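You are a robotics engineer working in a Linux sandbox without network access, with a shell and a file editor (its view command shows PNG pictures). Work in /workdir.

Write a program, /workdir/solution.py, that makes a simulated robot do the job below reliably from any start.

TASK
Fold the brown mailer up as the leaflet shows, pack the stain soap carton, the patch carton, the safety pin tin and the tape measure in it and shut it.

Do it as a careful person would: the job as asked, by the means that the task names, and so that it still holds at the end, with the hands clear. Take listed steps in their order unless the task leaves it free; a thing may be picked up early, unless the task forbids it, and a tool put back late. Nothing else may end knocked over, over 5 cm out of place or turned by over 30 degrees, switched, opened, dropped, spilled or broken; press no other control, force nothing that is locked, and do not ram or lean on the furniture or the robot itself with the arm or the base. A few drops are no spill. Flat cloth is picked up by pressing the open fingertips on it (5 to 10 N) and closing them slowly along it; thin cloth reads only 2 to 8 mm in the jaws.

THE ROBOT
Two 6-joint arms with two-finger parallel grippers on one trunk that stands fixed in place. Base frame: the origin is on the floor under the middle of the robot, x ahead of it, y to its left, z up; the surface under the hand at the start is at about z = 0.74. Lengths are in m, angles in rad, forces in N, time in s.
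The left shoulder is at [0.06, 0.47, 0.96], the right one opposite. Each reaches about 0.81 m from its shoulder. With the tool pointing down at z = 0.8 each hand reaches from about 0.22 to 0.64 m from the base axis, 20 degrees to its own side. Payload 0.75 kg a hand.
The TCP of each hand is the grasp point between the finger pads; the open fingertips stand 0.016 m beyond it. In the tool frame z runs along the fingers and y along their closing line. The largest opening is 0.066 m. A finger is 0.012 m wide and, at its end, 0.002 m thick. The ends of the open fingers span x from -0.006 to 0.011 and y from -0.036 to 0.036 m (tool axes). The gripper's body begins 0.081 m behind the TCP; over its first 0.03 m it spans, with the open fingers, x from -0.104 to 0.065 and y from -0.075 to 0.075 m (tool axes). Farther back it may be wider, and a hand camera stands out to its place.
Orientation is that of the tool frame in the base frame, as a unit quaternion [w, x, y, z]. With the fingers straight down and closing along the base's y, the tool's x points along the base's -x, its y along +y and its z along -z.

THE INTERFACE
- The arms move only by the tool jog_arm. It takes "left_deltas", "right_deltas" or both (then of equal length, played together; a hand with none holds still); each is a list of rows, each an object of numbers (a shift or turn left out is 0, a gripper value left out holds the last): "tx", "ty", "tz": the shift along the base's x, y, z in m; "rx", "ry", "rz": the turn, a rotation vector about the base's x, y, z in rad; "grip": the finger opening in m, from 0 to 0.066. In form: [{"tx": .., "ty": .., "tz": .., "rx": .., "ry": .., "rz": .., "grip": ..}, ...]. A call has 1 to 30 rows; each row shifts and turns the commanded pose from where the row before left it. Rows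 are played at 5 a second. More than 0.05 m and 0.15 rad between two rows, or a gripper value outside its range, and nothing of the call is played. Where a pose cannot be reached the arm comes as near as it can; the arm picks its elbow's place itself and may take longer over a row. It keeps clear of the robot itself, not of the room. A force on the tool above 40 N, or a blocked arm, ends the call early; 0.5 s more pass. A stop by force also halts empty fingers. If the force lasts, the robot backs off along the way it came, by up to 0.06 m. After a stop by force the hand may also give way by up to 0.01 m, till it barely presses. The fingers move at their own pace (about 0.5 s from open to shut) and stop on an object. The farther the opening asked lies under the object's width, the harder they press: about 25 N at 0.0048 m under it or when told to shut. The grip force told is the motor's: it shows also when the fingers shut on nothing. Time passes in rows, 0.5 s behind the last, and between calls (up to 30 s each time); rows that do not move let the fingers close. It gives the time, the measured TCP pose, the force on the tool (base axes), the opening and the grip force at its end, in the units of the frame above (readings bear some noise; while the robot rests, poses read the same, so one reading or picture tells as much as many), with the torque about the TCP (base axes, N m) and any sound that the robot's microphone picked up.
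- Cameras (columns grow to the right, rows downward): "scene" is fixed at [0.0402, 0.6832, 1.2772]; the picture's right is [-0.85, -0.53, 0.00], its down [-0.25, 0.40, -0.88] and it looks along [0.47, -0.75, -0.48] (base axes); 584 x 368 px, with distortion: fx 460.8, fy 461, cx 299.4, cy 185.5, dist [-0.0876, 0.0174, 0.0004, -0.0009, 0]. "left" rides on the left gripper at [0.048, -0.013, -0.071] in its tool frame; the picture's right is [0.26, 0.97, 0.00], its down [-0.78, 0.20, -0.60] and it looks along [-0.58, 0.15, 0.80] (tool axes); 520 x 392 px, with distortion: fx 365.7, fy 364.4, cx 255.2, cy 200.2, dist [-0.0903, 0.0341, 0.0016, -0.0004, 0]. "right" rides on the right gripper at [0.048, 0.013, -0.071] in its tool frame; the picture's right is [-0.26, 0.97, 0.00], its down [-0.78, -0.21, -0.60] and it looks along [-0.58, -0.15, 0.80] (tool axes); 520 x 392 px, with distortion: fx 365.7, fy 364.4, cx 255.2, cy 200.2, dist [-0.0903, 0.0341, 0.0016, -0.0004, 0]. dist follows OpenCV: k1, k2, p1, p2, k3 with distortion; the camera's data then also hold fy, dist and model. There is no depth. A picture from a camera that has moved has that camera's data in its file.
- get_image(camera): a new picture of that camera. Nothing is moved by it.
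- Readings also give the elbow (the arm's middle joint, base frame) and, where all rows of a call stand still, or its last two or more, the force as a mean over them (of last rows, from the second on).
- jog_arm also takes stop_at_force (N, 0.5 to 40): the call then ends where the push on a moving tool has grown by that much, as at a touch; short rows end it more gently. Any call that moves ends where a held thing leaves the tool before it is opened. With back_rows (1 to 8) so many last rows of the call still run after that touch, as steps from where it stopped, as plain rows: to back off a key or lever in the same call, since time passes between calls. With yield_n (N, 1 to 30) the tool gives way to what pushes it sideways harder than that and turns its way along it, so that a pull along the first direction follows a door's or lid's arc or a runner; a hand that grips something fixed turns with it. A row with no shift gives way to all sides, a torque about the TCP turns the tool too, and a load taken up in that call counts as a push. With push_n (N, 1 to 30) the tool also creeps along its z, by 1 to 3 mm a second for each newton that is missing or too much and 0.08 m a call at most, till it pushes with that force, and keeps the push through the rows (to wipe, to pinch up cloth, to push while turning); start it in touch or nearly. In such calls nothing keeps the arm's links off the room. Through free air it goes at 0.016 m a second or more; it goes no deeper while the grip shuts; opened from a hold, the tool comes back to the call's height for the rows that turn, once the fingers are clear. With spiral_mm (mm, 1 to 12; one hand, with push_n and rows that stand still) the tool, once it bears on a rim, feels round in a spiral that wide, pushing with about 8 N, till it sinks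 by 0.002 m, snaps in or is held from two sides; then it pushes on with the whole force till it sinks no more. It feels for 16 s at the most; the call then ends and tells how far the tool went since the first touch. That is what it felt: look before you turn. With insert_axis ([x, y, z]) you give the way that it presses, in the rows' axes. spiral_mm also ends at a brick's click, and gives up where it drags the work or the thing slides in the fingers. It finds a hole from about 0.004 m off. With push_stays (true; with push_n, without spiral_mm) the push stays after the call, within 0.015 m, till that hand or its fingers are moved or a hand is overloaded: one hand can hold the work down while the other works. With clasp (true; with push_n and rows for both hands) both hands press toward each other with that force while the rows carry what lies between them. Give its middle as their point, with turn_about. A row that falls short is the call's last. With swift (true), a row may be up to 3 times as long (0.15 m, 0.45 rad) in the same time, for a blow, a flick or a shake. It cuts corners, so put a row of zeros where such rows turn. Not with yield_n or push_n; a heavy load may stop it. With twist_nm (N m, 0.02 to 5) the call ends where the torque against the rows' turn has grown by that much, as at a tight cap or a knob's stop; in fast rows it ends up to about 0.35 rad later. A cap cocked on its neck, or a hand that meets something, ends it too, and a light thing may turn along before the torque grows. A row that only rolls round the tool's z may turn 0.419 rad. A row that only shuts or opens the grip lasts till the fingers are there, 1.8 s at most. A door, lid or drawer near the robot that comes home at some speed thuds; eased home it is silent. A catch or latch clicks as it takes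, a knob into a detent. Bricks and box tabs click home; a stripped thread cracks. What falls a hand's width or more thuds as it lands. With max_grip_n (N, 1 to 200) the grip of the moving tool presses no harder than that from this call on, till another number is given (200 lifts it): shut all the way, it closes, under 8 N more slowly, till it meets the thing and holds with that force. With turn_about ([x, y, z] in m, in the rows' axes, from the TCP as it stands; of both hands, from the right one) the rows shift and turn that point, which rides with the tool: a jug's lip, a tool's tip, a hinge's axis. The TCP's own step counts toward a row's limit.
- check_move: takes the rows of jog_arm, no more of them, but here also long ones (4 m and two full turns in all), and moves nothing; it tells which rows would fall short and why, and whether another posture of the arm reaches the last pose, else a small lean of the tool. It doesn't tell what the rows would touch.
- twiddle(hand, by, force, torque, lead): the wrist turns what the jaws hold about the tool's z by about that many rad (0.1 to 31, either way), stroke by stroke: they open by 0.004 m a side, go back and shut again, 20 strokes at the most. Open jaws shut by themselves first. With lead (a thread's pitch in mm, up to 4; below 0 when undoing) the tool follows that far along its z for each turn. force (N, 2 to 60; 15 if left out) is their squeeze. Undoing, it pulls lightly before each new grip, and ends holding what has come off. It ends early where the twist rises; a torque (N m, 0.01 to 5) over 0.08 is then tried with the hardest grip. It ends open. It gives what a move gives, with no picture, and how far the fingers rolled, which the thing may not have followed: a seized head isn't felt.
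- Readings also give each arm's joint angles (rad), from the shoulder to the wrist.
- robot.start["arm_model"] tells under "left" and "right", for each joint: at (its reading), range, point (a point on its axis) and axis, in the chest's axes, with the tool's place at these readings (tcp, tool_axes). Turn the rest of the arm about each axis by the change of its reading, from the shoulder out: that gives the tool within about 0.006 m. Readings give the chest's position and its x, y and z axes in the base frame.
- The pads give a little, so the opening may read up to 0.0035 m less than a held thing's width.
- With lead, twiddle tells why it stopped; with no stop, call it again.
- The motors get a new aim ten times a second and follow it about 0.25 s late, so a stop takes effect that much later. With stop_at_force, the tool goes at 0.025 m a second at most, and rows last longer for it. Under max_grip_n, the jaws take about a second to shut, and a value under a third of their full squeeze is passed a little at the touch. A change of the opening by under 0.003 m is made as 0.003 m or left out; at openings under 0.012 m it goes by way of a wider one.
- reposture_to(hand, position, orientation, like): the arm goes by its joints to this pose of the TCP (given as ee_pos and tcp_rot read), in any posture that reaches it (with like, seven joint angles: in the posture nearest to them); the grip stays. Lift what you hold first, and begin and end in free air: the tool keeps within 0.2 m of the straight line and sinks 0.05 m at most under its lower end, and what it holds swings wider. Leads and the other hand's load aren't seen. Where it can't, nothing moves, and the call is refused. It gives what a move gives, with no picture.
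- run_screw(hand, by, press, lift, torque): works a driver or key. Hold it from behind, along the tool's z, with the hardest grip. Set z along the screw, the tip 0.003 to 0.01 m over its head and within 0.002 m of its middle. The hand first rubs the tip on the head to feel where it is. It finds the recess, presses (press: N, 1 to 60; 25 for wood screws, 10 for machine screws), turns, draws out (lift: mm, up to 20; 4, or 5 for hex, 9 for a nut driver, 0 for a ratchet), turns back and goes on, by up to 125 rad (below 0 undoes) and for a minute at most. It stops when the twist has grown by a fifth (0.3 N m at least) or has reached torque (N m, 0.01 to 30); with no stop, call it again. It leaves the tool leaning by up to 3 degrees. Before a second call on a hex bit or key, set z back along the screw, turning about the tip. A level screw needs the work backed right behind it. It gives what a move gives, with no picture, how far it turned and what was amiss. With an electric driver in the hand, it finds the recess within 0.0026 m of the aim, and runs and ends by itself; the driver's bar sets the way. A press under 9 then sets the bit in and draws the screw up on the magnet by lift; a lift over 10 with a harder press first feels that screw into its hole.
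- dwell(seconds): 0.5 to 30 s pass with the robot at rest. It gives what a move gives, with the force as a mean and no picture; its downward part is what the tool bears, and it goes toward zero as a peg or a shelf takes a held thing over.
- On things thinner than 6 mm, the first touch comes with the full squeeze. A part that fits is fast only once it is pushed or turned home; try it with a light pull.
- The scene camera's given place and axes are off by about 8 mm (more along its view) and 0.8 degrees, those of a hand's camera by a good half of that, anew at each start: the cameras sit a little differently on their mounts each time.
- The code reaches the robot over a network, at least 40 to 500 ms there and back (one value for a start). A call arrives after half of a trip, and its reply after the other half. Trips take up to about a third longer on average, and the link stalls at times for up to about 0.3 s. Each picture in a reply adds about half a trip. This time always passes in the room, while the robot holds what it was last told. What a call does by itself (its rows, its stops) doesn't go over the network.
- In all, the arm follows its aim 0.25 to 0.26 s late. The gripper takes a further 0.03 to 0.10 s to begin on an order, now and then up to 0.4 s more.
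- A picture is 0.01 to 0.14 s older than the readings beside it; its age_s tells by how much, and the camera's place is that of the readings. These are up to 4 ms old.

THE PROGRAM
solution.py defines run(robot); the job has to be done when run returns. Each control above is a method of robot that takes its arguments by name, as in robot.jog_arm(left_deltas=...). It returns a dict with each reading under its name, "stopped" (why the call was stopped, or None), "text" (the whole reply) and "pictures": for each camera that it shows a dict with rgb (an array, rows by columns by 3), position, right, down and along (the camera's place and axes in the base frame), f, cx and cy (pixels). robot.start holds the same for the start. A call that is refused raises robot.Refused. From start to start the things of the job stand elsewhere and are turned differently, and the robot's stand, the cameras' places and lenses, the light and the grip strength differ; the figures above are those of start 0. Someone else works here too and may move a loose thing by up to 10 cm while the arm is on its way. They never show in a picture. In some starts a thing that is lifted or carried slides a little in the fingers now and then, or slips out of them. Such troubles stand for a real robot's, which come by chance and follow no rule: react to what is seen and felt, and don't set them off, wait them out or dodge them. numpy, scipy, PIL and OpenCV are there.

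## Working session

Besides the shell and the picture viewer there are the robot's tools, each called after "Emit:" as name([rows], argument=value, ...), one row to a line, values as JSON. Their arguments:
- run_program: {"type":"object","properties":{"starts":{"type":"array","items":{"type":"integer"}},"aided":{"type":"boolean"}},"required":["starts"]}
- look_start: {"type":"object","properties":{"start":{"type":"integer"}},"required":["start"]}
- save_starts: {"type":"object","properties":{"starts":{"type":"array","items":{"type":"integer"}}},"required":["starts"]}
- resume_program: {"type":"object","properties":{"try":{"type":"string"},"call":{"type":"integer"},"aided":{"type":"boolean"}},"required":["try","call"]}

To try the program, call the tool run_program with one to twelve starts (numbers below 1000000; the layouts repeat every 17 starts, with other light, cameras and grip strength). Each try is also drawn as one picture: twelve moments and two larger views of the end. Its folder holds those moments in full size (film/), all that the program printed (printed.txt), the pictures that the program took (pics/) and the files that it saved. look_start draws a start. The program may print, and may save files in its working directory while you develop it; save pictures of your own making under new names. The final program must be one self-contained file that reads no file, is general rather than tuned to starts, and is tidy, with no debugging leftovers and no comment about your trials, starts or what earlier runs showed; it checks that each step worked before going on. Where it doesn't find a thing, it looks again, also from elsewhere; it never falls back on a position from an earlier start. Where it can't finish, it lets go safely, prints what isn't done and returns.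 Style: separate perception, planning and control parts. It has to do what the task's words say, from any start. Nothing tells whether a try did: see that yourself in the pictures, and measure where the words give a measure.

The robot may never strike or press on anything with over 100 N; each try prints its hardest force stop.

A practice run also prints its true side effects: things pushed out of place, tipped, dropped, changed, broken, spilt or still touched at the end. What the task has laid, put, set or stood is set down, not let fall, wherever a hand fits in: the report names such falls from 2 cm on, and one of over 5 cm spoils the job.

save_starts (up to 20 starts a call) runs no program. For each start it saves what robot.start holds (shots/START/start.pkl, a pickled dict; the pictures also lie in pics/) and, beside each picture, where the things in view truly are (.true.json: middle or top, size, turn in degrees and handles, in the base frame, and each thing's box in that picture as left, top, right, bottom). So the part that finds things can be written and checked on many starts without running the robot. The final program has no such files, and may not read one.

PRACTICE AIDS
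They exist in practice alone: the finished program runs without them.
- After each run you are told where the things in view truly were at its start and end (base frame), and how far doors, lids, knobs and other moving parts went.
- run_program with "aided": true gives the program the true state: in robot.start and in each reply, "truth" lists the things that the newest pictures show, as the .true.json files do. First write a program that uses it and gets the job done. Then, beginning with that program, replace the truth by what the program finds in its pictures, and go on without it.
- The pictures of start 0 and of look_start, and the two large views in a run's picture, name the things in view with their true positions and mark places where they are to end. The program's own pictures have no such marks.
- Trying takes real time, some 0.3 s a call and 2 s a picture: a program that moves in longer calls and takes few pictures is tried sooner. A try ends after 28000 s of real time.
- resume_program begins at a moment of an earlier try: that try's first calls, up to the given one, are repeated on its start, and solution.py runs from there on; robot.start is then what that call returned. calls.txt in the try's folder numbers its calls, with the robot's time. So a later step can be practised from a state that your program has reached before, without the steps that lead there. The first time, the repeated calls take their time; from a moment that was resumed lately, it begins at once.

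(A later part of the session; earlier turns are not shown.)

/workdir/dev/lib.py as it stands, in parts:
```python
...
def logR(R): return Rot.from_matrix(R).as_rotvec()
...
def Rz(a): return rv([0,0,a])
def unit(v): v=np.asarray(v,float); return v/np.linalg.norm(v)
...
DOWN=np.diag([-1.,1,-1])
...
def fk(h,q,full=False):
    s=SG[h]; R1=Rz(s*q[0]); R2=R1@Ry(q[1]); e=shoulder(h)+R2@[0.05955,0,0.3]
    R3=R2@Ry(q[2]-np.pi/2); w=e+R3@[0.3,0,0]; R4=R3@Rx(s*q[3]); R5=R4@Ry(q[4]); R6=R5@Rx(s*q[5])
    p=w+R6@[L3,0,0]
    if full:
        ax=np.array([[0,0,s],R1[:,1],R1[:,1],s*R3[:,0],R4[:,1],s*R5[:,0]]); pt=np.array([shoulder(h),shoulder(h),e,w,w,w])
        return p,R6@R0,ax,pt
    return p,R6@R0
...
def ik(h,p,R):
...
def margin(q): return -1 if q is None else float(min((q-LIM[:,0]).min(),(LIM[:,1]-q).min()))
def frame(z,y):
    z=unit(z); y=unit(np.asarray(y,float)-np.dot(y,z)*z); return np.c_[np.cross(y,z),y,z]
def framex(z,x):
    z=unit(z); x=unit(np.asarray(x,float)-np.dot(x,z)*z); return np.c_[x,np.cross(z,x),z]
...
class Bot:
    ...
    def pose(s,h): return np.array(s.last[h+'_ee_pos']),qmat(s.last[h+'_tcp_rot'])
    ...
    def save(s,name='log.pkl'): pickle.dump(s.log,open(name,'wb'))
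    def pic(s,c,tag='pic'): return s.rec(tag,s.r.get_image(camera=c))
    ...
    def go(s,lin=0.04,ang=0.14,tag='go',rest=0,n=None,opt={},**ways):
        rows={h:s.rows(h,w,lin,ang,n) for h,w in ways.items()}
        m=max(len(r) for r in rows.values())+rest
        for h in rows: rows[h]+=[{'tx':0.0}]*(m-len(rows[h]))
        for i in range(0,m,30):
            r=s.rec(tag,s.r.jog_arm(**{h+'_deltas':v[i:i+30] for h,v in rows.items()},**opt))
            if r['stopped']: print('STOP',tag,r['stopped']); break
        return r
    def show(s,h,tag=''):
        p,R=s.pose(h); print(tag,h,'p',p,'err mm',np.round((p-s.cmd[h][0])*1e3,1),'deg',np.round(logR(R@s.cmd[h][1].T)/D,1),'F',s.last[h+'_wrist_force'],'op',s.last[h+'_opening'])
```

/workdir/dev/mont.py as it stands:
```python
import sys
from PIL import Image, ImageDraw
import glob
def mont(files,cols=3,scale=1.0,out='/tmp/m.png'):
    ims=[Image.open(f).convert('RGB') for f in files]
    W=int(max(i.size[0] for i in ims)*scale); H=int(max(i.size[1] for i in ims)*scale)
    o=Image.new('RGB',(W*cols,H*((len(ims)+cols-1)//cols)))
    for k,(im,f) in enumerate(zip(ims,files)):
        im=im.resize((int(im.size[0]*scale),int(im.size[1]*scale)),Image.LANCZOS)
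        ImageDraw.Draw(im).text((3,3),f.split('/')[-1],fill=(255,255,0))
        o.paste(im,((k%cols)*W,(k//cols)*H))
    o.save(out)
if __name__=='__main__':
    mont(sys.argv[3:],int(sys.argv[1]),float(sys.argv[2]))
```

View /tmp/m.png

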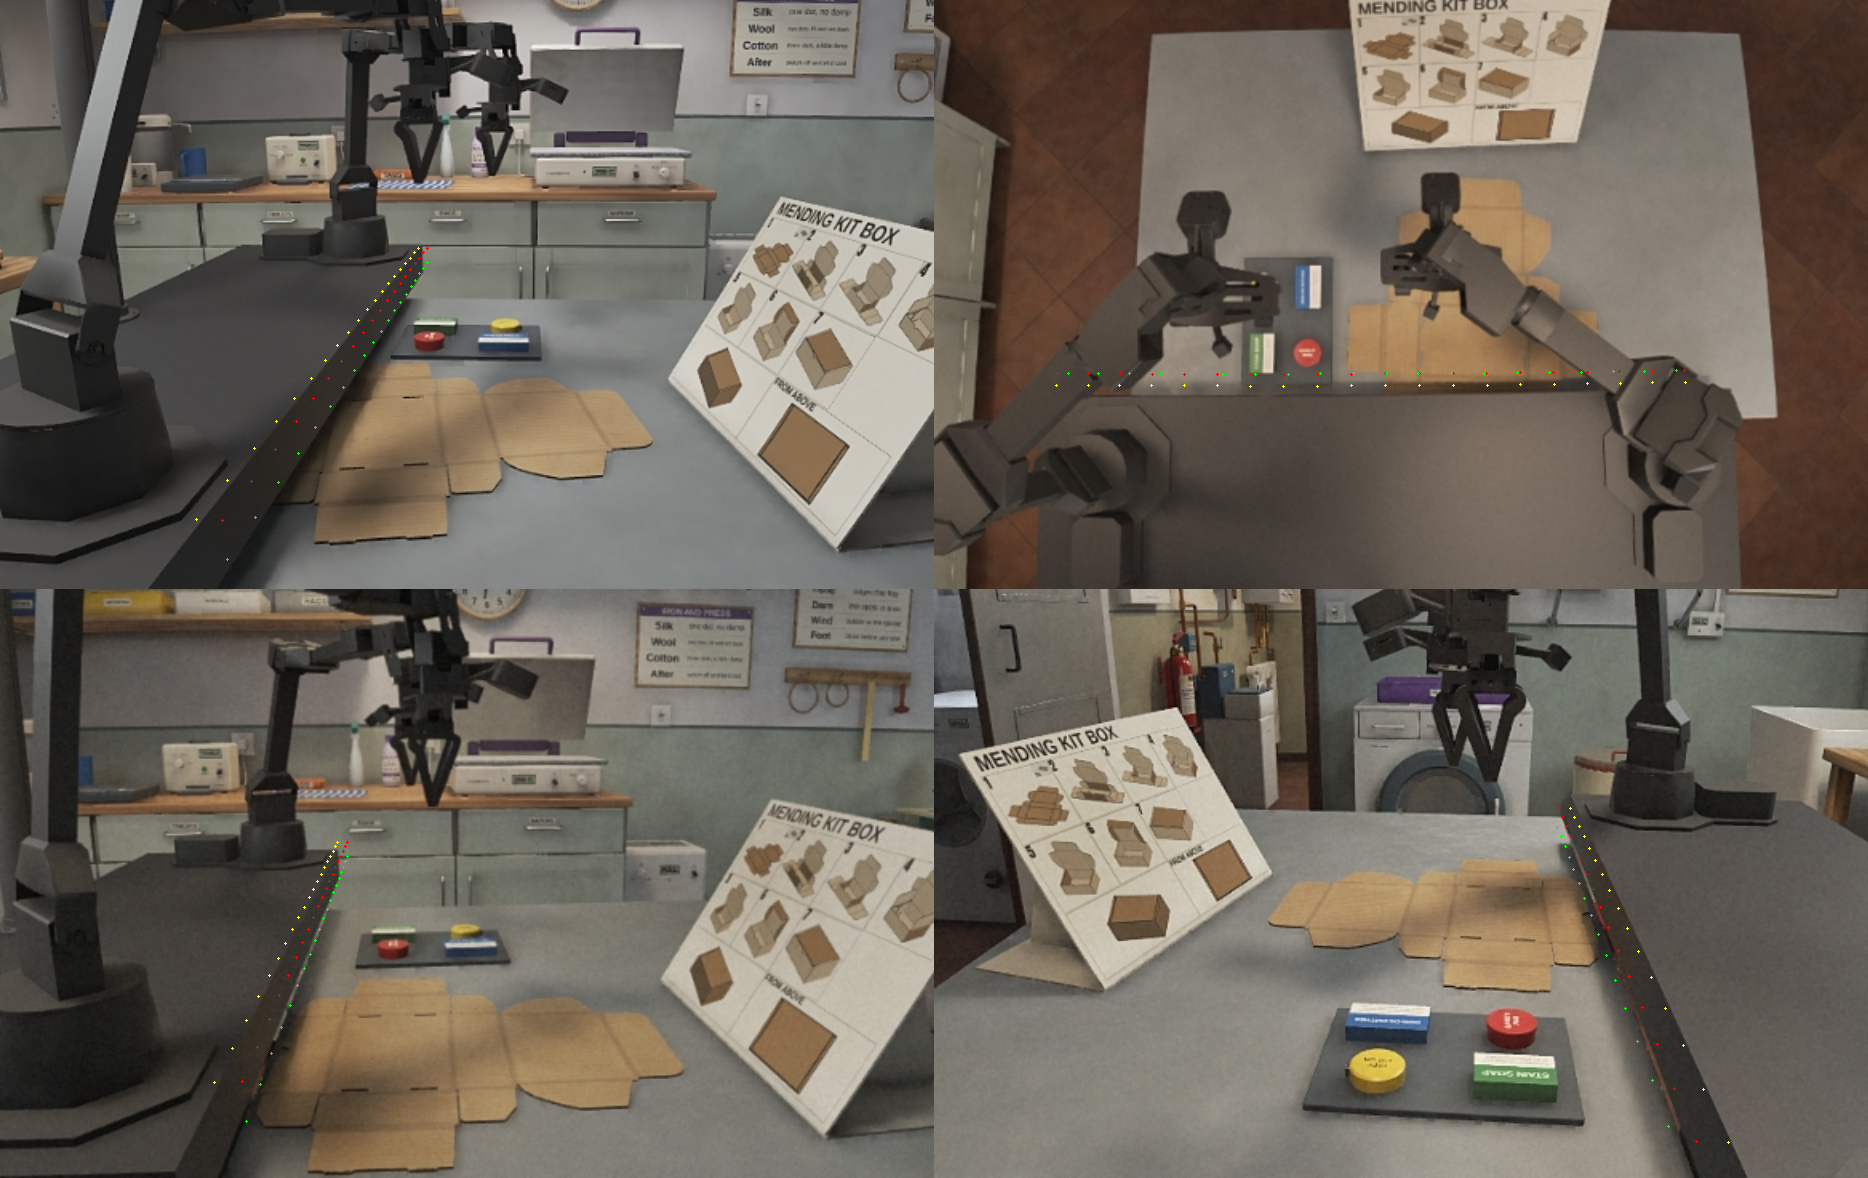

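```bash
cd /workdir; cat >> dev/lib.py <<'EOF'
SHORT={'front wall':'F','back wall':'B','lid':'L','tuck flap':'T'}
for _s,_c in(('left','l'),('right','r')):
    for _n,_k in(('front ear','fe'),('back ear','be'),('outer wall','o'),('wall top','t'),('inner wall','i'),('lid wing','w')): SHORT[_s+' '+_n]=_c+_k
def truth(r):
    out={}
    for t in r.get('truth',[]):
        n=t['name']
        if n=='brown mailer': out['pose']=(*t['centre'],t['yaw']+90,t['tilt'])
        elif n[13:] in SHORT: out[SHORT[n[13:]]]=t['now']
    return out
def tstr(r,keys=None):
    t=truth(r); return ' '.join(f'{k}={v}' for k,v in t.items() if (keys is None and (k=='pose' or abs(v)>0.5)) or (keys and k in keys))
class MF:
    def __init__(s,x,y,a): s.o=np.array([x,y,0.74]); s.R=Rz(a)
    def p(s,u,v,w): return s.o+s.R@[u,v,w]
    def d(s,*a): return s.R@np.array(a,float)
    def inv(s,p): return s.R.T@(p-s.o)
def at(P,R,tip): return np.asarray(P)-R@np.asarray(tip,float),R
EOF
cat > solution.py <<'EOF'
import sys; sys.path.insert(0,'/workdir/dev')
from lib import *
def run(robot):
    b=Bot(robot); M=MF(0.3462,-0.1509,-0.2422)
    def rep(h,tip,tag=''):
        p,R=b.pose(h); c=b.cmd[h]
        print(tag,h[0],'cmd',np.round(M.inv(c[0]+c[1]@tip)*1e3,1),'is',np.round(M.inv(p+R@tip)*1e3,1),'F',np.round(M.R.T@b.last[h+'_wrist_force'],1),tstr(b.last))
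    t=35*D; RL=framex(M.d(0,-np.sin(t),-np.cos(t)),M.d(0,1,0)); tl=np.array([0.0025,0,0.016])
    RL=frame(M.d(0,-np.sin(t),-np.cos(t)),M.d(0,1,0))
    t=45*D; RR=frame(M.d(0,np.sin(t),-np.cos(t)),M.d(0,1,1)); tr=np.array([0.0025,-0.035,0.016])
    print(ik('left',*at(M.p(0,0.05,0),RL,tl)),ik('right',*at(M.p(0,-0.255,0),RR,tr)))
    b.go(right=[(*at(M.p(0,-0.255,0.15),RR,tr),0.066),at(M.p(0,-0.255,0.02),RR,tr)],left=[(*at(M.p(0,0.05,0.15),RL,tl),0.0),at(M.p(0,0.05,0.02),RL,tl)])
    b.pic('left'); b.pic('right'); b.pic('scene')
    for z in (0.01,0.005,0,-0.005,-0.01,-0.015,-0.02):
        b.go(left=[at(M.p(0,0.05,z),RL,tl)],rest=2); rep('left',tl)
    for z in (0.01,0.005,0,-0.005,-0.01,-0.015):
        b.go(right=[at(M.p(0,-0.255,z),RR,tr)],rest=2); rep('right',tr)
    b.pic('right')
    for v in np.arange(-0.25,-0.205,0.005):
        b.go(right=[at(M.p(0,v,z),RR,tr)],rest=2); rep('right',tr)
    b.pic('right')
    for z in np.arange(-0.01,0.04,0.005):
        b.go(right=[at(M.p(0,v,z),RR,tr)],rest=2); rep('right',tr)
    b.pic('right'); b.pic('left'); b.pic('scene')
    b.save()
EOF
```

```text
(no output)
```

Emit:
run_program(starts=[0], aided=true)

```text
start 0: the program ran to its end; ended at 53 s after 42 calls; force stops 1, the hardest at 44 N; side effects: kit mailer is still touched; kit mailer right inner is still touched; picture: runs/003_start0/film.png
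truly, at the start (base frame, m): brown mailer middle [0.346, -0.151, 0.741], turned -104.0 degrees; stain soap carton middle [0.353, 0.232, 0.757], turned 0.0 degrees; brown mailer inside top [0.35, -0.152, 0.743], turned -104.0 degrees; patch carton middle [0.475, 0.148, 0.756], turned 0.0 degrees; safety pin tin middle [0.353, 0.148, 0.757], turned -90.0 degrees; tape measure middle [0.477, 0.232, 0.756], turned 0.0 degrees; brown mailer front wall middle [0.251, -0.127, 0.741], turned to 0.0 degrees (shut 90.0, open 0.0); brown mailer left outer wall middle [0.379, -0.02, 0.741], turned to 0.0 degrees (shut 90.0, open 0.0); brown mailer back wall middle [0.441, -0.174, 0.741], turned to -0.0 degrees (shut 90.0, open 0.0); brown mailer left front ear middle [0.283, -0.002, 0.741], turned to -0.0 degrees (shut 90.0, open 0.0); brown mailer left wall top middle [0.387, 0.014, 0.741], turned to 0.0 degrees (shut 90.0, open 0.0); brown mailer left back ear middle [0.471, -0.048, 0.741], turned to 0.0 degrees (shut 90.0, open 0.0); brown mailer left inner wall middle [0.395, 0.047, 0.741], turned to 0.0 degrees (shut 90.0, open 0.0); brown mailer right outer wall middle [0.314, -0.282, 0.741], turned to 0.0 degrees (shut 90.0, open 0.0); brown mailer right back ear middle [0.409, -0.3, 0.741], turned to 0.0 degrees (shut 90.0, open 0.0); brown mailer right wall top middle [0.305, -0.316, 0.741], turned to 0.0 degrees (shut 90.0, open 0.0)
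truly, at the end (base frame, m): brown mailer middle [0.365, -0.135, 0.746], turned -104.0 degrees; stain soap carton middle [0.355, 0.238, 0.757], turned -1.0 degrees; brown mailer inside top [0.368, -0.136, 0.747], turned -104.0 degrees; patch carton middle [0.476, 0.153, 0.756], turned -1.0 degrees; safety pin tin middle [0.354, 0.154, 0.757], turned -91.0 degrees; tape measure middle [0.479, 0.237, 0.756], turned -1.0 degrees; brown mailer right inner wall middle [0.316, -0.329, 0.779], turned to 0.4 degrees (shut 90.0, open 0.0); brown mailer right wall top middle [0.324, -0.297, 0.768], turned to 1.8 degrees (shut 90.0, open 0.0); brown mailer front wall middle [0.27, -0.111, 0.746], turned to 0.0 degrees (shut 90.0, open 0.0); brown mailer right outer wall middle [0.332, -0.264, 0.759], turned to 13.6 degrees (shut 90.0, open 0.0); brown mailer left outer wall middle [0.398, -0.004, 0.742], turned to 2.3 degrees (shut 90.0, open 0.0); brown mailer back wall middle [0.46, -0.159, 0.746], turned to 0.1 degrees (shut 90.0, open 0.0); brown mailer left front ear middle [0.302, 0.015, 0.742], turned to 2.2 degrees (shut 90.0, open 0.0); brown mailer left wall top middle [0.406, 0.03, 0.742], turned to -0.0 degrees (shut 90.0, open 0.0); brown mailer right front ear middle [0.239, -0.237, 0.751], turned to 0.0 degrees (shut 90.0, open 0.0); brown mailer left back ear middle [0.49, -0.033, 0.742], turned to 2.2 degrees (shut 90.0, open 0.0)
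truly, parts that move: brown mailer front wall turns from 90 (shut) to 0 (open) degrees: 0 at the start, 0 to 0 on the way, 0 at the end; brown mailer left outer wall turns from 90 (shut) to 0 (open) degrees: 0 at the start, 0 to 2.3 on the way, 2.3 at the end; brown mailer back wall turns from 90 (shut) to 0 (open) degrees: -0 at the start, -0 to 0.2 on the way, 0.1 at the end; brown mailer left front ear turns from 90 (shut) to 0 (open) degrees: -0 at the start, -0 to 2.2 on the way, 2.2 at the end; brown mailer left wall top turns from 90 (shut) to 0 (open) degrees: 0 at the start, 0 to 0 on the way, -0 at the end; brown mailer left back ear turns from 90 (shut) to 0 (open) degrees: 0 at the start, 0 to 2.2 on the way, 2.2 at the end; brown mailer left inner wall turns from 90 (shut) to 0 (open) degrees: 0 at the start, 0 to 0 on the way, -0 at the end; brown mailer right outer wall turns from 90 (shut) to 0 (open) degrees: 0 at the start, 0 to 13.6 on the way, 13.6 at the end
245.  -15.] is [  -4.4 -251.4   -4.5] F [ -9.7 -22.7  27.2] pose=(0.353, -0.161, 0.741, -13.0, 0)
STOP go stopped in row 3 (right hand): the force on the tool passed its limit at 44 N (the readings are from after the stop); the commanded pose is now the measured one
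 r cmd [   0. -240.  -15.] is [  -2.5 -249.9   -3.9] F [-0.  -2.5  6.1] pose=(0.356, -0.16, 0.741, -14.0, 0)
 r cmd [  -0. -235.  -15.] is [  -1.2 -246.9   -3.9] F [-1.1 -3.3  2.7] pose=(0.359, -0.158, 0.742, -14.0, 0)
 r cmd [   0. -230.  -15.] is [  -0.5 -242.8   -3.8] F [-0.1 -3.7  4.4] pose=(0.362, -0.155, 0.742, -14.0, 0)
 r cmd [  -0. -225.  -15.] is [  -0.6 -238.2   -3.5] F [-0.6 -2.3  1.5] pose=(0.363, -0.15, 0.741, -14.0, 0)
 r cmd [   0. -220.  -15.] is [  -0.5 -232.9   -3.6] F [-1.1 -2.9  4.2] pose=(0.365, -0.145, 0.741, -14.0, 0)
 r cmd [  -0. -215.  -15.] is [  -0.9 -228.1   -3.7] F [-0.3 -3.2  3.4] pose=(0.367, -0.141, 0.742, -15.0, 0)
 r cmd [   0. -210.  -15.] is [  -1.  -223.8   -3.8] F [-1.4 -4.8  6.3] pose=(0.368, -0.137, 0.742, -15.0, 0)
 r cmd [  -0. -205.  -15.] is [  -0.7 -219.    -3.8] F [-2.8 -6.3  6.4] pose=(0.369, -0.132, 0.742, -15.0, 0)
 r cmd [  -0. -205.  -10.] is [  -1.6 -218.2   -2.5] F [ 0.1 -2.8 -3.2] pose=(0.369, -0.131, 0.742, -15.0, 0) ri=0.7
 r cmd [  -0. -205.   -5.] is [  -0.7 -217.6    2.3] F [ 0.1 -2.1 -2.6] pose=(0.369, -0.131, 0.742, -15.0, 0) ri=2.4 rt=2.1
 r cmd [  -0. -205.    0.] is [   0.7 -217.     7.8] F [ 1.6 -1.  -4.6] pose=(0.369, -0.131, 0.742, -14.0, 0) ri=3.2 rt=3.0 ro=2.1
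 r cmd [  -0. -205.    5.] is [   1.  -216.5   13.3] F [ 2.3 -0.8 -3.9] pose=(0.369, -0.131, 0.742, -14.0, 0) ri=3.3 rt=3.3 ro=4.3
 r cmd [  -0. -205.   10.] is [   1.3 -215.7   18.7] F [ 3.2 -0.8 -3.7] pose=(0.368, -0.131, 0.742, -14.0, 0) ri=3.5 rt=3.6 ro=6.4
 r cmd [  -0. -205.   15.] is [   0.9 -215.3   23.2] F [ 2.3  0.  -3.6] pose=(0.367, -0.132, 0.742, -14.0, 0) ri=3.8 rt=4.0 ro=7.8
 r cmd [  -0. -205.   20.] is [   1.  -215.8   28.6] F [ 2.3  1.  -3.7] pose=(0.367, -0.132, 0.743, -14.0, 1) ri=2.4 rt=3.5 ro=10.1
 r cmd [  -0. -205.   25.] is [   1.2 -215.8   33.1] F [ 3.6  0.3 -5.5] pose=(0.366, -0.133, 0.743, -14.0, 1) ri=1.7 rt=2.9 ro=11.3 lo=1.1 lfe=1.0 lbe=1.0
 r cmd [  -0. -205.   30.] is [   0.9 -215.7   38.1] F [ 3.2  0.8 -5.4] pose=(0.365, -0.134, 0.744, -14.0, 2) ri=1.0 rt=2.4 ro=12.7 lo=1.6 lfe=1.5 lbe=1.5
 r cmd [  -0. -205.   35.] is [   0.8 -216.2   42.9] F [ 3.4  1.6 -5.4] pose=(0.365, -0.135, 0.746, -14.0, 2) rt=2.0 ro=13.6 lo=2.3 lfe=2.2 lbe=2.2
```

```bash
cd /workdir; head -18 runs/003_start0/printed.txt; python3 dev/mont.py 3 0.8 $(ls runs/003_start0/pics/*.png | tail -n +4)
```

```text
[0.9406 1.0738 0.9601 0.6582 0.8012 0.3041] [-0.2635  0.3879  2.6359  1.4329  0.7948 -1.4054]
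 l cmd [ 0. 50. 10.] is [-3.1 55.3  9. ] F [-1.9  1.1  3.4] pose=(0.346, -0.151, 0.741, -14.0, 0)
 l cmd [ 0. 50.  5.] is [-2.2 54.2  8.9] F [-4.3  5.5  6.7] pose=(0.346, -0.152, 0.741, -14.0, 0)
 l cmd [ 0. 50.  0.] is [-1.3 52.7  8.7] F [-5.6  5.6 10.1] pose=(0.347, -0.154, 0.741, -14.0, 0)
 l cmd [ 0. 50. -5.] is [ 0.4 50.9  8.8] F [-5.9  7.4 12.9] pose=(0.348, -0.156, 0.741, -14.0, 0)
 l cmd [  0.  50. -10.] is [ 2.1 48.9  8.8] F [-7.1  7.3 15.6] pose=(0.349, -0.158, 0.741, -14.0, 0)
 l cmd [  0.  50. -15.] is [ 3.2 47.6  8.7] F [-6.1  8.2 19.1] pose=(0.35, -0.16, 0.741, -14.0, 0)
 l cmd [  0.  50. -20.] is [ 4.6 46.2  8.7] F [-8.5  8.4 21.5] pose=(0.351, -0.161, 0.741, -13.0, 0)
 r cmd [  -0. -255.   10.] is [  -3.5 -251.8   19.3] F [1.2 0.6 1.7] pose=(0.351, -0.161, 0.741, -13.0, 0)
 r cmd [  -0. -255.    5.] is [  -4.2 -252.2   14.3] F [-0.9  0.8  2.1] pose=(0.351, -0.162, 0.741, -13.0, 0)
 r cmd [  -0. -255.    0.] is [  -6.4 -252.4    9.1] F [-2.   1.   2.2] pose=(0.351, -0.162, 0.741, -13.0, 0)
 r cmd [  -0. -255.   -5.] is [  -5.3 -252.4    4.5] F [-1.5  0.3  2.9] pose=(0.351, -0.162, 0.741, -13.0, 0)
 r cmd [  -0. -255.  -10.] is [  -5.6 -252.4   -0.9] F [-1.6  0.   2.3] pose=(0.351, -0.162, 0.741, -13.0, 0)
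 r cmd [  -0. -255.  -15.] is [  -5.6 -252.9   -4.3] F [-6.5 -4.4 14.6] pose=(0.351, -0.162, 0.741, -13.0, 0)
 r cmd [   0. -250.  -15.] is [  -5.4 -252.7   -4.3] F [ -8.2 -16.4  23.1] pose=(0.351, -0.162, 0.741, -13.0, 0)
 r cmd [  -0. -245.  -15.] is [  -4.4 -251.4   -4.5] F [ -9.7 -22.7  27.2] pose=(0.353, -0.161, 0.741, -13.0, 0)
STOP go stopped in row 3 (right hand): the force on the tool passed its limit at 44 N (the readings are from after the stop); the commanded pose is now the measured one
 r cmd [   0. -240.  -15.] is [  -2.5 -249.9   -3.9] F [-0.  -2.5  6.1] pose=(0.356, -0.16, 0.741, -14.0, 0)
```

View /tmp/m.png

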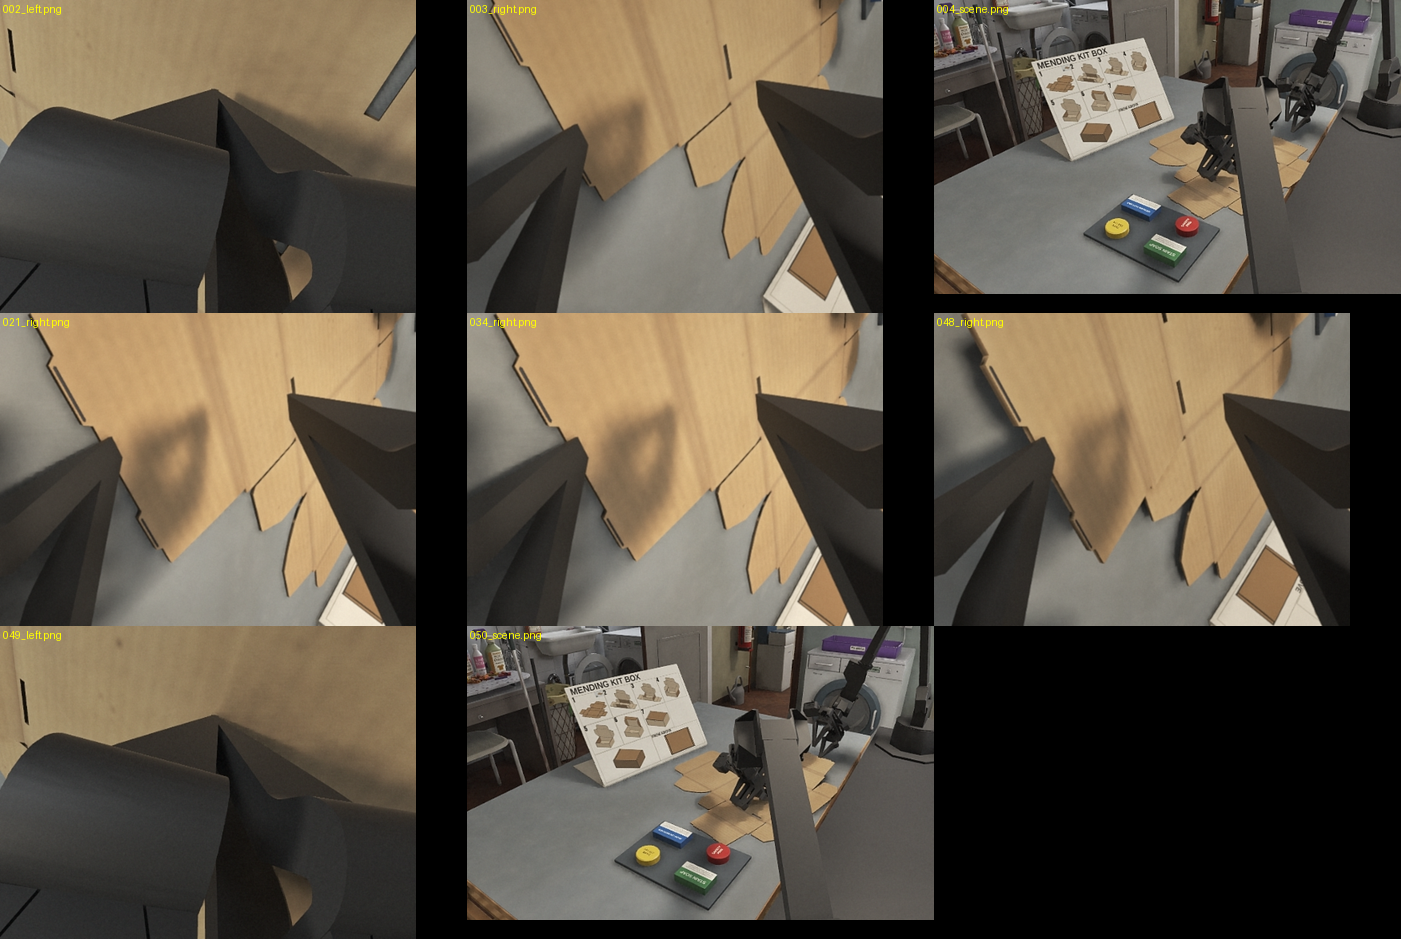

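```bash
cd /workdir; python3 -c "
from PIL import Image
o=Image.new('RGB',(1500,600))
for i,f in enumerate(['003_right','021_right','048_right']):
    o.paste(Image.open(f'runs/003_start0/pics/{f}.png').crop((70,100,195,250)).resize((500,600),Image.BICUBIC).point(lambda v:int(255*(v/255)**0.6)),(i*500,0))
o.save('/tmp/m.png')"
```

```text
(no output)
```

View /tmp/m.png

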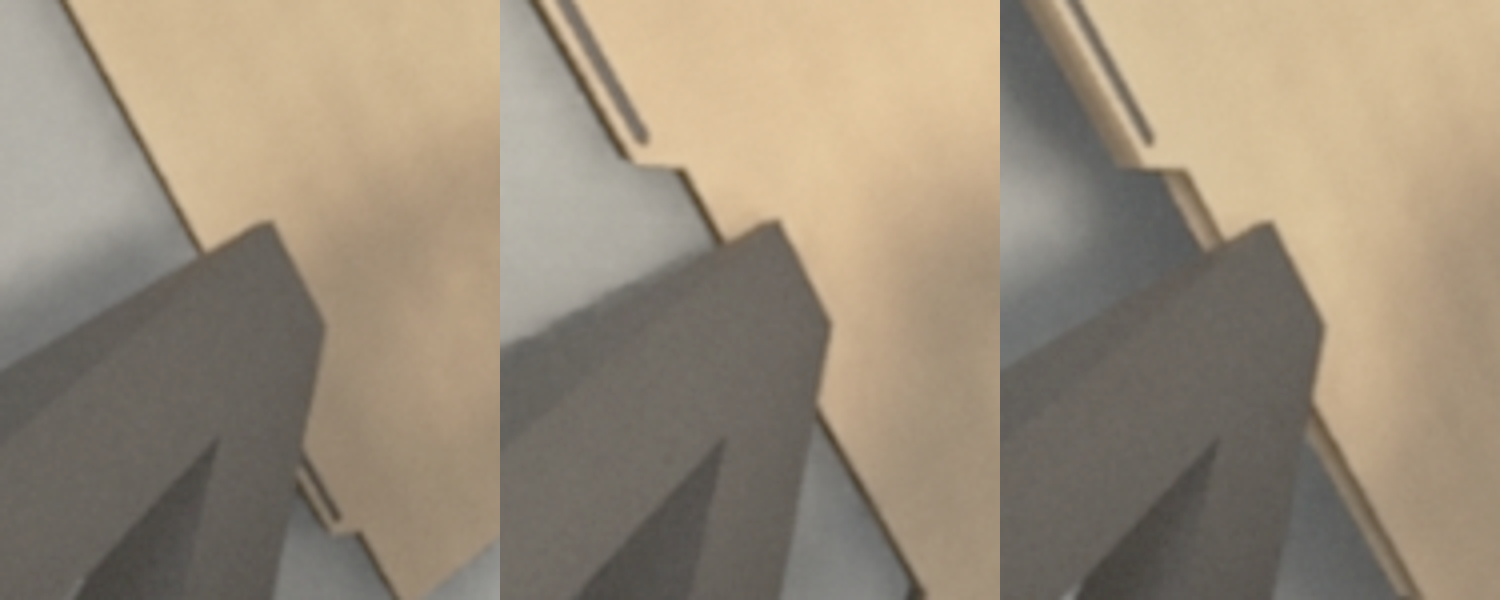

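```bash
cd /workdir; cat >> dev/lib.py <<'EOF'
CAMP={'left':np.array([0.048,-0.013,-0.071]),'right':np.array([0.048,0.013,-0.071])}
def _camR(a,r):
    a=unit(a); r=unit(np.array(r)-np.dot(r,a)*a); return np.c_[r,np.cross(a,r),a]
CAMR={'left':_camR([-0.58,0.15,0.80],[0.26,0.97,0]),'right':_camR([-0.58,-0.15,0.80],[-0.26,0.97,0])}
def look(h,c,target,right):
    R=_camR(np.asarray(target)-np.asarray(c),right)@CAMR[h].T
    return np.asarray(c)-R@CAMP[h],R
def jway(h,a,b,lin=0.045,ang=0.14):
    qa,qb=ik(h,*a[:2]),ik(h,*b[:2])
    for n in range(1,200):
        w=[fk(h,qa+(qb-qa)*k/n) for k in range(n+1)]
        if all(np.linalg.norm(u[0]-v[0])<lin and np.linalg.norm(logR(u[1]@v[1].T))<ang for u,v in zip(w,w[1:])): break
    return [(*x,*b[2:]) for x in w[1:]]
EOF
cat > solution.py <<'EOF'
import sys; sys.path.insert(0,'/workdir/dev')
from lib import *
PARK={'left':((0.3,0.45,1.0),DOWN),'right':((0.3,-0.52,1.0),DOWN)}
def run(robot):
    b=Bot(robot); t=truth(robot.start)['pose']; M=MF(t[0],t[1],t[3]*D); rng=np.random.default_rng(1)
    def mv(h,P,tag='go'): b.go(lin=0.046,ang=0.145,tag=tag,rest=1,**{h:jway(h,b.cmd[h],P)})
    for h,o in (('right','left'),('left','right')):
        mv(o,PARK[o]); n=0
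        while n<26:
            tg=M.p(rng.uniform(-0.08,0.2),rng.uniform(-0.12,0.12),0); az=rng.uniform(0,7); el=rng.uniform(45,90)*D
            c=tg+rng.uniform(0.2,0.33)*np.array([np.cos(az)*np.cos(el),np.sin(az)*np.cos(el),np.sin(el)])
            p,R=look(h,c,tg,rng.normal(size=3)); q=ik(h,p,R)
            if margin(q)<0.2 or q[4]<0.3 or abs(q[3])>1.6: continue
            way=jway(h,b.cmd[h],(p,R))
            if len(way)>22: continue
            if any(w[0][2]<0.83 or not 0.25<w[0][0]<0.56 or (w[0]-0.09*w[1][:,2])[2]<0.9 or (w[0]-0.09*w[1][:,2])[0]<0.26 for w in way): continue
            mv(h,(p,R)); b.pic(h,'cal'); n+=1
    mv('left',PARK['left'])
    for yaw,g in ((90,0.066),(90,0),(0,0)):
        mv('right',((0.36,-0.08,0.88),Rz(yaw*D)@DOWN,g))
        for d,z in((0.15,0.90),(0.24,0.95)):
            mv('left',look('left',(0.36,-0.08+d,z),(0.36,-0.08,z),(1,0,0))); b.show('left'); b.pic('left','grip')
    b.save()
EOF
python3 -c "
import sys; sys.path.insert(0,'dev')
from lib import *
for r in ((1,0,0),(-1,0,0)):
  P=look('left',(0.36,0.07,0.9),(0.36,-0.08,0.9),r); print(P[0],P[1][:,2],ik('left',*P))"
```

```text
[ 0.3606 -0.0166  0.8972] [ 0.0042 -0.8004 -0.5994] [ 0.8285  0.5151  1.6776  1.313   0.59   -2.0237]
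[ 0.3594 -0.0166  0.9028] [-0.0042 -0.8004  0.5994] [0.8277 1.0994 1.5206 2.548  1.8003 0.0937]
```

```bash
cd /workdir; python3 - <<'EOF'
s=open('solution.py').read()
s=s.replace("for d,z in((0.15,0.90),(0.24,0.95)):","for d,z in((0.235,0.90),):")
open('solution.py','w').write(s)
EOF
```

```text
(no output)
```

Emit:
run_program(starts=[0], aided=true)

```text
start 0: the program ran to its end; ended at 210 s after 116 calls; force stops 0; side effects: none; picture: runs/004_start0/film.png
truly, at the start (base frame, m): brown mailer middle [0.346, -0.151, 0.741], turned -104.0 degrees; stain soap carton middle [0.353, 0.232, 0.757], turned 0.0 degrees; brown mailer inside top [0.35, -0.152, 0.743], turned -104.0 degrees; patch carton middle [0.475, 0.148, 0.756], turned 0.0 degrees; safety pin tin middle [0.353, 0.148, 0.757], turned -90.0 degrees; tape measure middle [0.477, 0.232, 0.756], turned 0.0 degrees; brown mailer front wall middle [0.251, -0.127, 0.741], turned to 0.0 degrees (shut 90.0, open 0.0); brown mailer left outer wall middle [0.379, -0.02, 0.741], turned to 0.0 degrees (shut 90.0, open 0.0); brown mailer back wall middle [0.441, -0.174, 0.741], turned to -0.0 degrees (shut 90.0, open 0.0); brown mailer left front ear middle [0.283, -0.002, 0.741], turned to -0.0 degrees (shut 90.0, open 0.0); brown mailer left wall top middle [0.387, 0.014, 0.741], turned to 0.0 degrees (shut 90.0, open 0.0); brown mailer left back ear middle [0.471, -0.048, 0.741], turned to 0.0 degrees (shut 90.0, open 0.0); brown mailer left inner wall middle [0.395, 0.047, 0.741], turned to 0.0 degrees (shut 90.0, open 0.0); brown mailer right outer wall middle [0.314, -0.282, 0.741], turned to 0.0 degrees (shut 90.0, open 0.0); brown mailer right back ear middle [0.409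, -0.3, 0.741], turned to 0.0 degrees (shut 90.0, open 0.0); brown mailer right wall top middle [0.305, -0.316, 0.741], turned to 0.0 degrees (shut 90.0, open 0.0)
truly, at the end (base frame, m): brown mailer middle [0.346, -0.151, 0.741], turned -104.0 degrees; stain soap carton middle [0.353, 0.232, 0.757], turned 0.0 degrees; brown mailer inside top [0.35, -0.152, 0.743], turned -104.0 degrees; patch carton middle [0.475, 0.148, 0.756], turned 0.0 degrees; safety pin tin middle [0.353, 0.148, 0.757], turned -90.0 degrees; tape measure middle [0.477, 0.232, 0.756], turned 0.0 degrees; brown mailer left outer wall middle [0.379, -0.02, 0.741], turned to 0.0 degrees (shut 90.0, open 0.0); brown mailer left inner wall middle [0.395, 0.047, 0.741], turned to 0.0 degrees (shut 90.0, open 0.0); brown mailer left wall top middle [0.387, 0.014, 0.741], turned to 0.0 degrees (shut 90.0, open 0.0); brown mailer left back ear middle [0.471, -0.048, 0.741], turned to 0.0 degrees (shut 90.0, open 0.0); brown mailer back wall middle [0.441, -0.174, 0.741], turned to -0.0 degrees (shut 90.0, open 0.0); brown mailer left front ear middle [0.283, -0.002, 0.741], turned to -0.0 degrees (shut 90.0, open 0.0); brown mailer front wall middle [0.251, -0.127, 0.741], turned to 0.0 degrees (shut 90.0, open 0.0); goods board middle [0.415, 0.19, 0.744], turned -90.0 degrees; brown mailer right outer wall middle [0.314, -0.282, 0.741], turned to 0.0 degrees (shut 90.0, open 0.0); brown mailer left lid wing middle [0.564, -0.086, 0.741], turned to 0.0 degrees (shut 90.0, open 0.0)
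truly, parts that move: brown mailer front wall turns from 90 (shut) to 0 (open) degrees: 0 at the start, 0 to 0 on the way, 0 at the end; brown mailer left outer wall turns from 90 (shut) to 0 (open) degrees: 0 at the start, 0 to 0 on the way, 0 at the end; brown mailer back wall turns from 90 (shut) to 0 (open) degrees: -0 at the start, -0 to -0 on the way, -0 at the end; brown mailer left front ear turns from 90 (shut) to 0 (open) degrees: -0 at the start, -0 to -0 on the way, -0 at the end; brown mailer left wall top turns from 90 (shut) to 0 (open) degrees: 0 at the start, 0 to 0 on the way, 0 at the end; brown mailer left back ear turns from 90 (shut) to 0 (open) degrees: 0 at the start, 0 to 0 on the way, 0 at the end; brown mailer left inner wall turns from 90 (shut) to 0 (open) degrees: 0 at the start, 0 to 0 on the way, 0 at the end; brown mailer right outer wall turns from 90 (shut) to 0 (open) degrees: 0 at the start, 0 to 0 on the way, 0 at the end
 left p [0.3565 0.0737 0.8942] err mm [-4.1  5.3 -3. ] deg [ 0.6  1.5 -0.7] F [-2.5, 2.0, 1.4] op 0.0659
 left p [0.3568 0.0732 0.8944] err mm [-3.8  4.8 -2.8] deg [ 0.6  1.6 -0.6] F [-2.7, 1.6, 0.4] op 0.0659
 left p [0.3569 0.0728 0.8947] err mm [-3.7  4.4 -2.5] deg [ 0.5  1.5 -0.6] F [-1.2, 1.9, 0.8] op 0.0659
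```

```bash
cd /workdir; python3 -c "
from PIL import Image
import glob
fs=sorted(glob.glob('runs/004_start0/pics/*left.png'))[-3:]
o=Image.new('RGB',(1800,900))
for i,f in enumerate(fs):
    o.paste(Image.open(f).crop((130,17,380,392)).resize((600,900),Image.BICUBIC).point(lambda v:int(255*(v/255)**0.6)),(i*600,0))
o.save('/tmp/m.png')"
```

```text
(no output)
```

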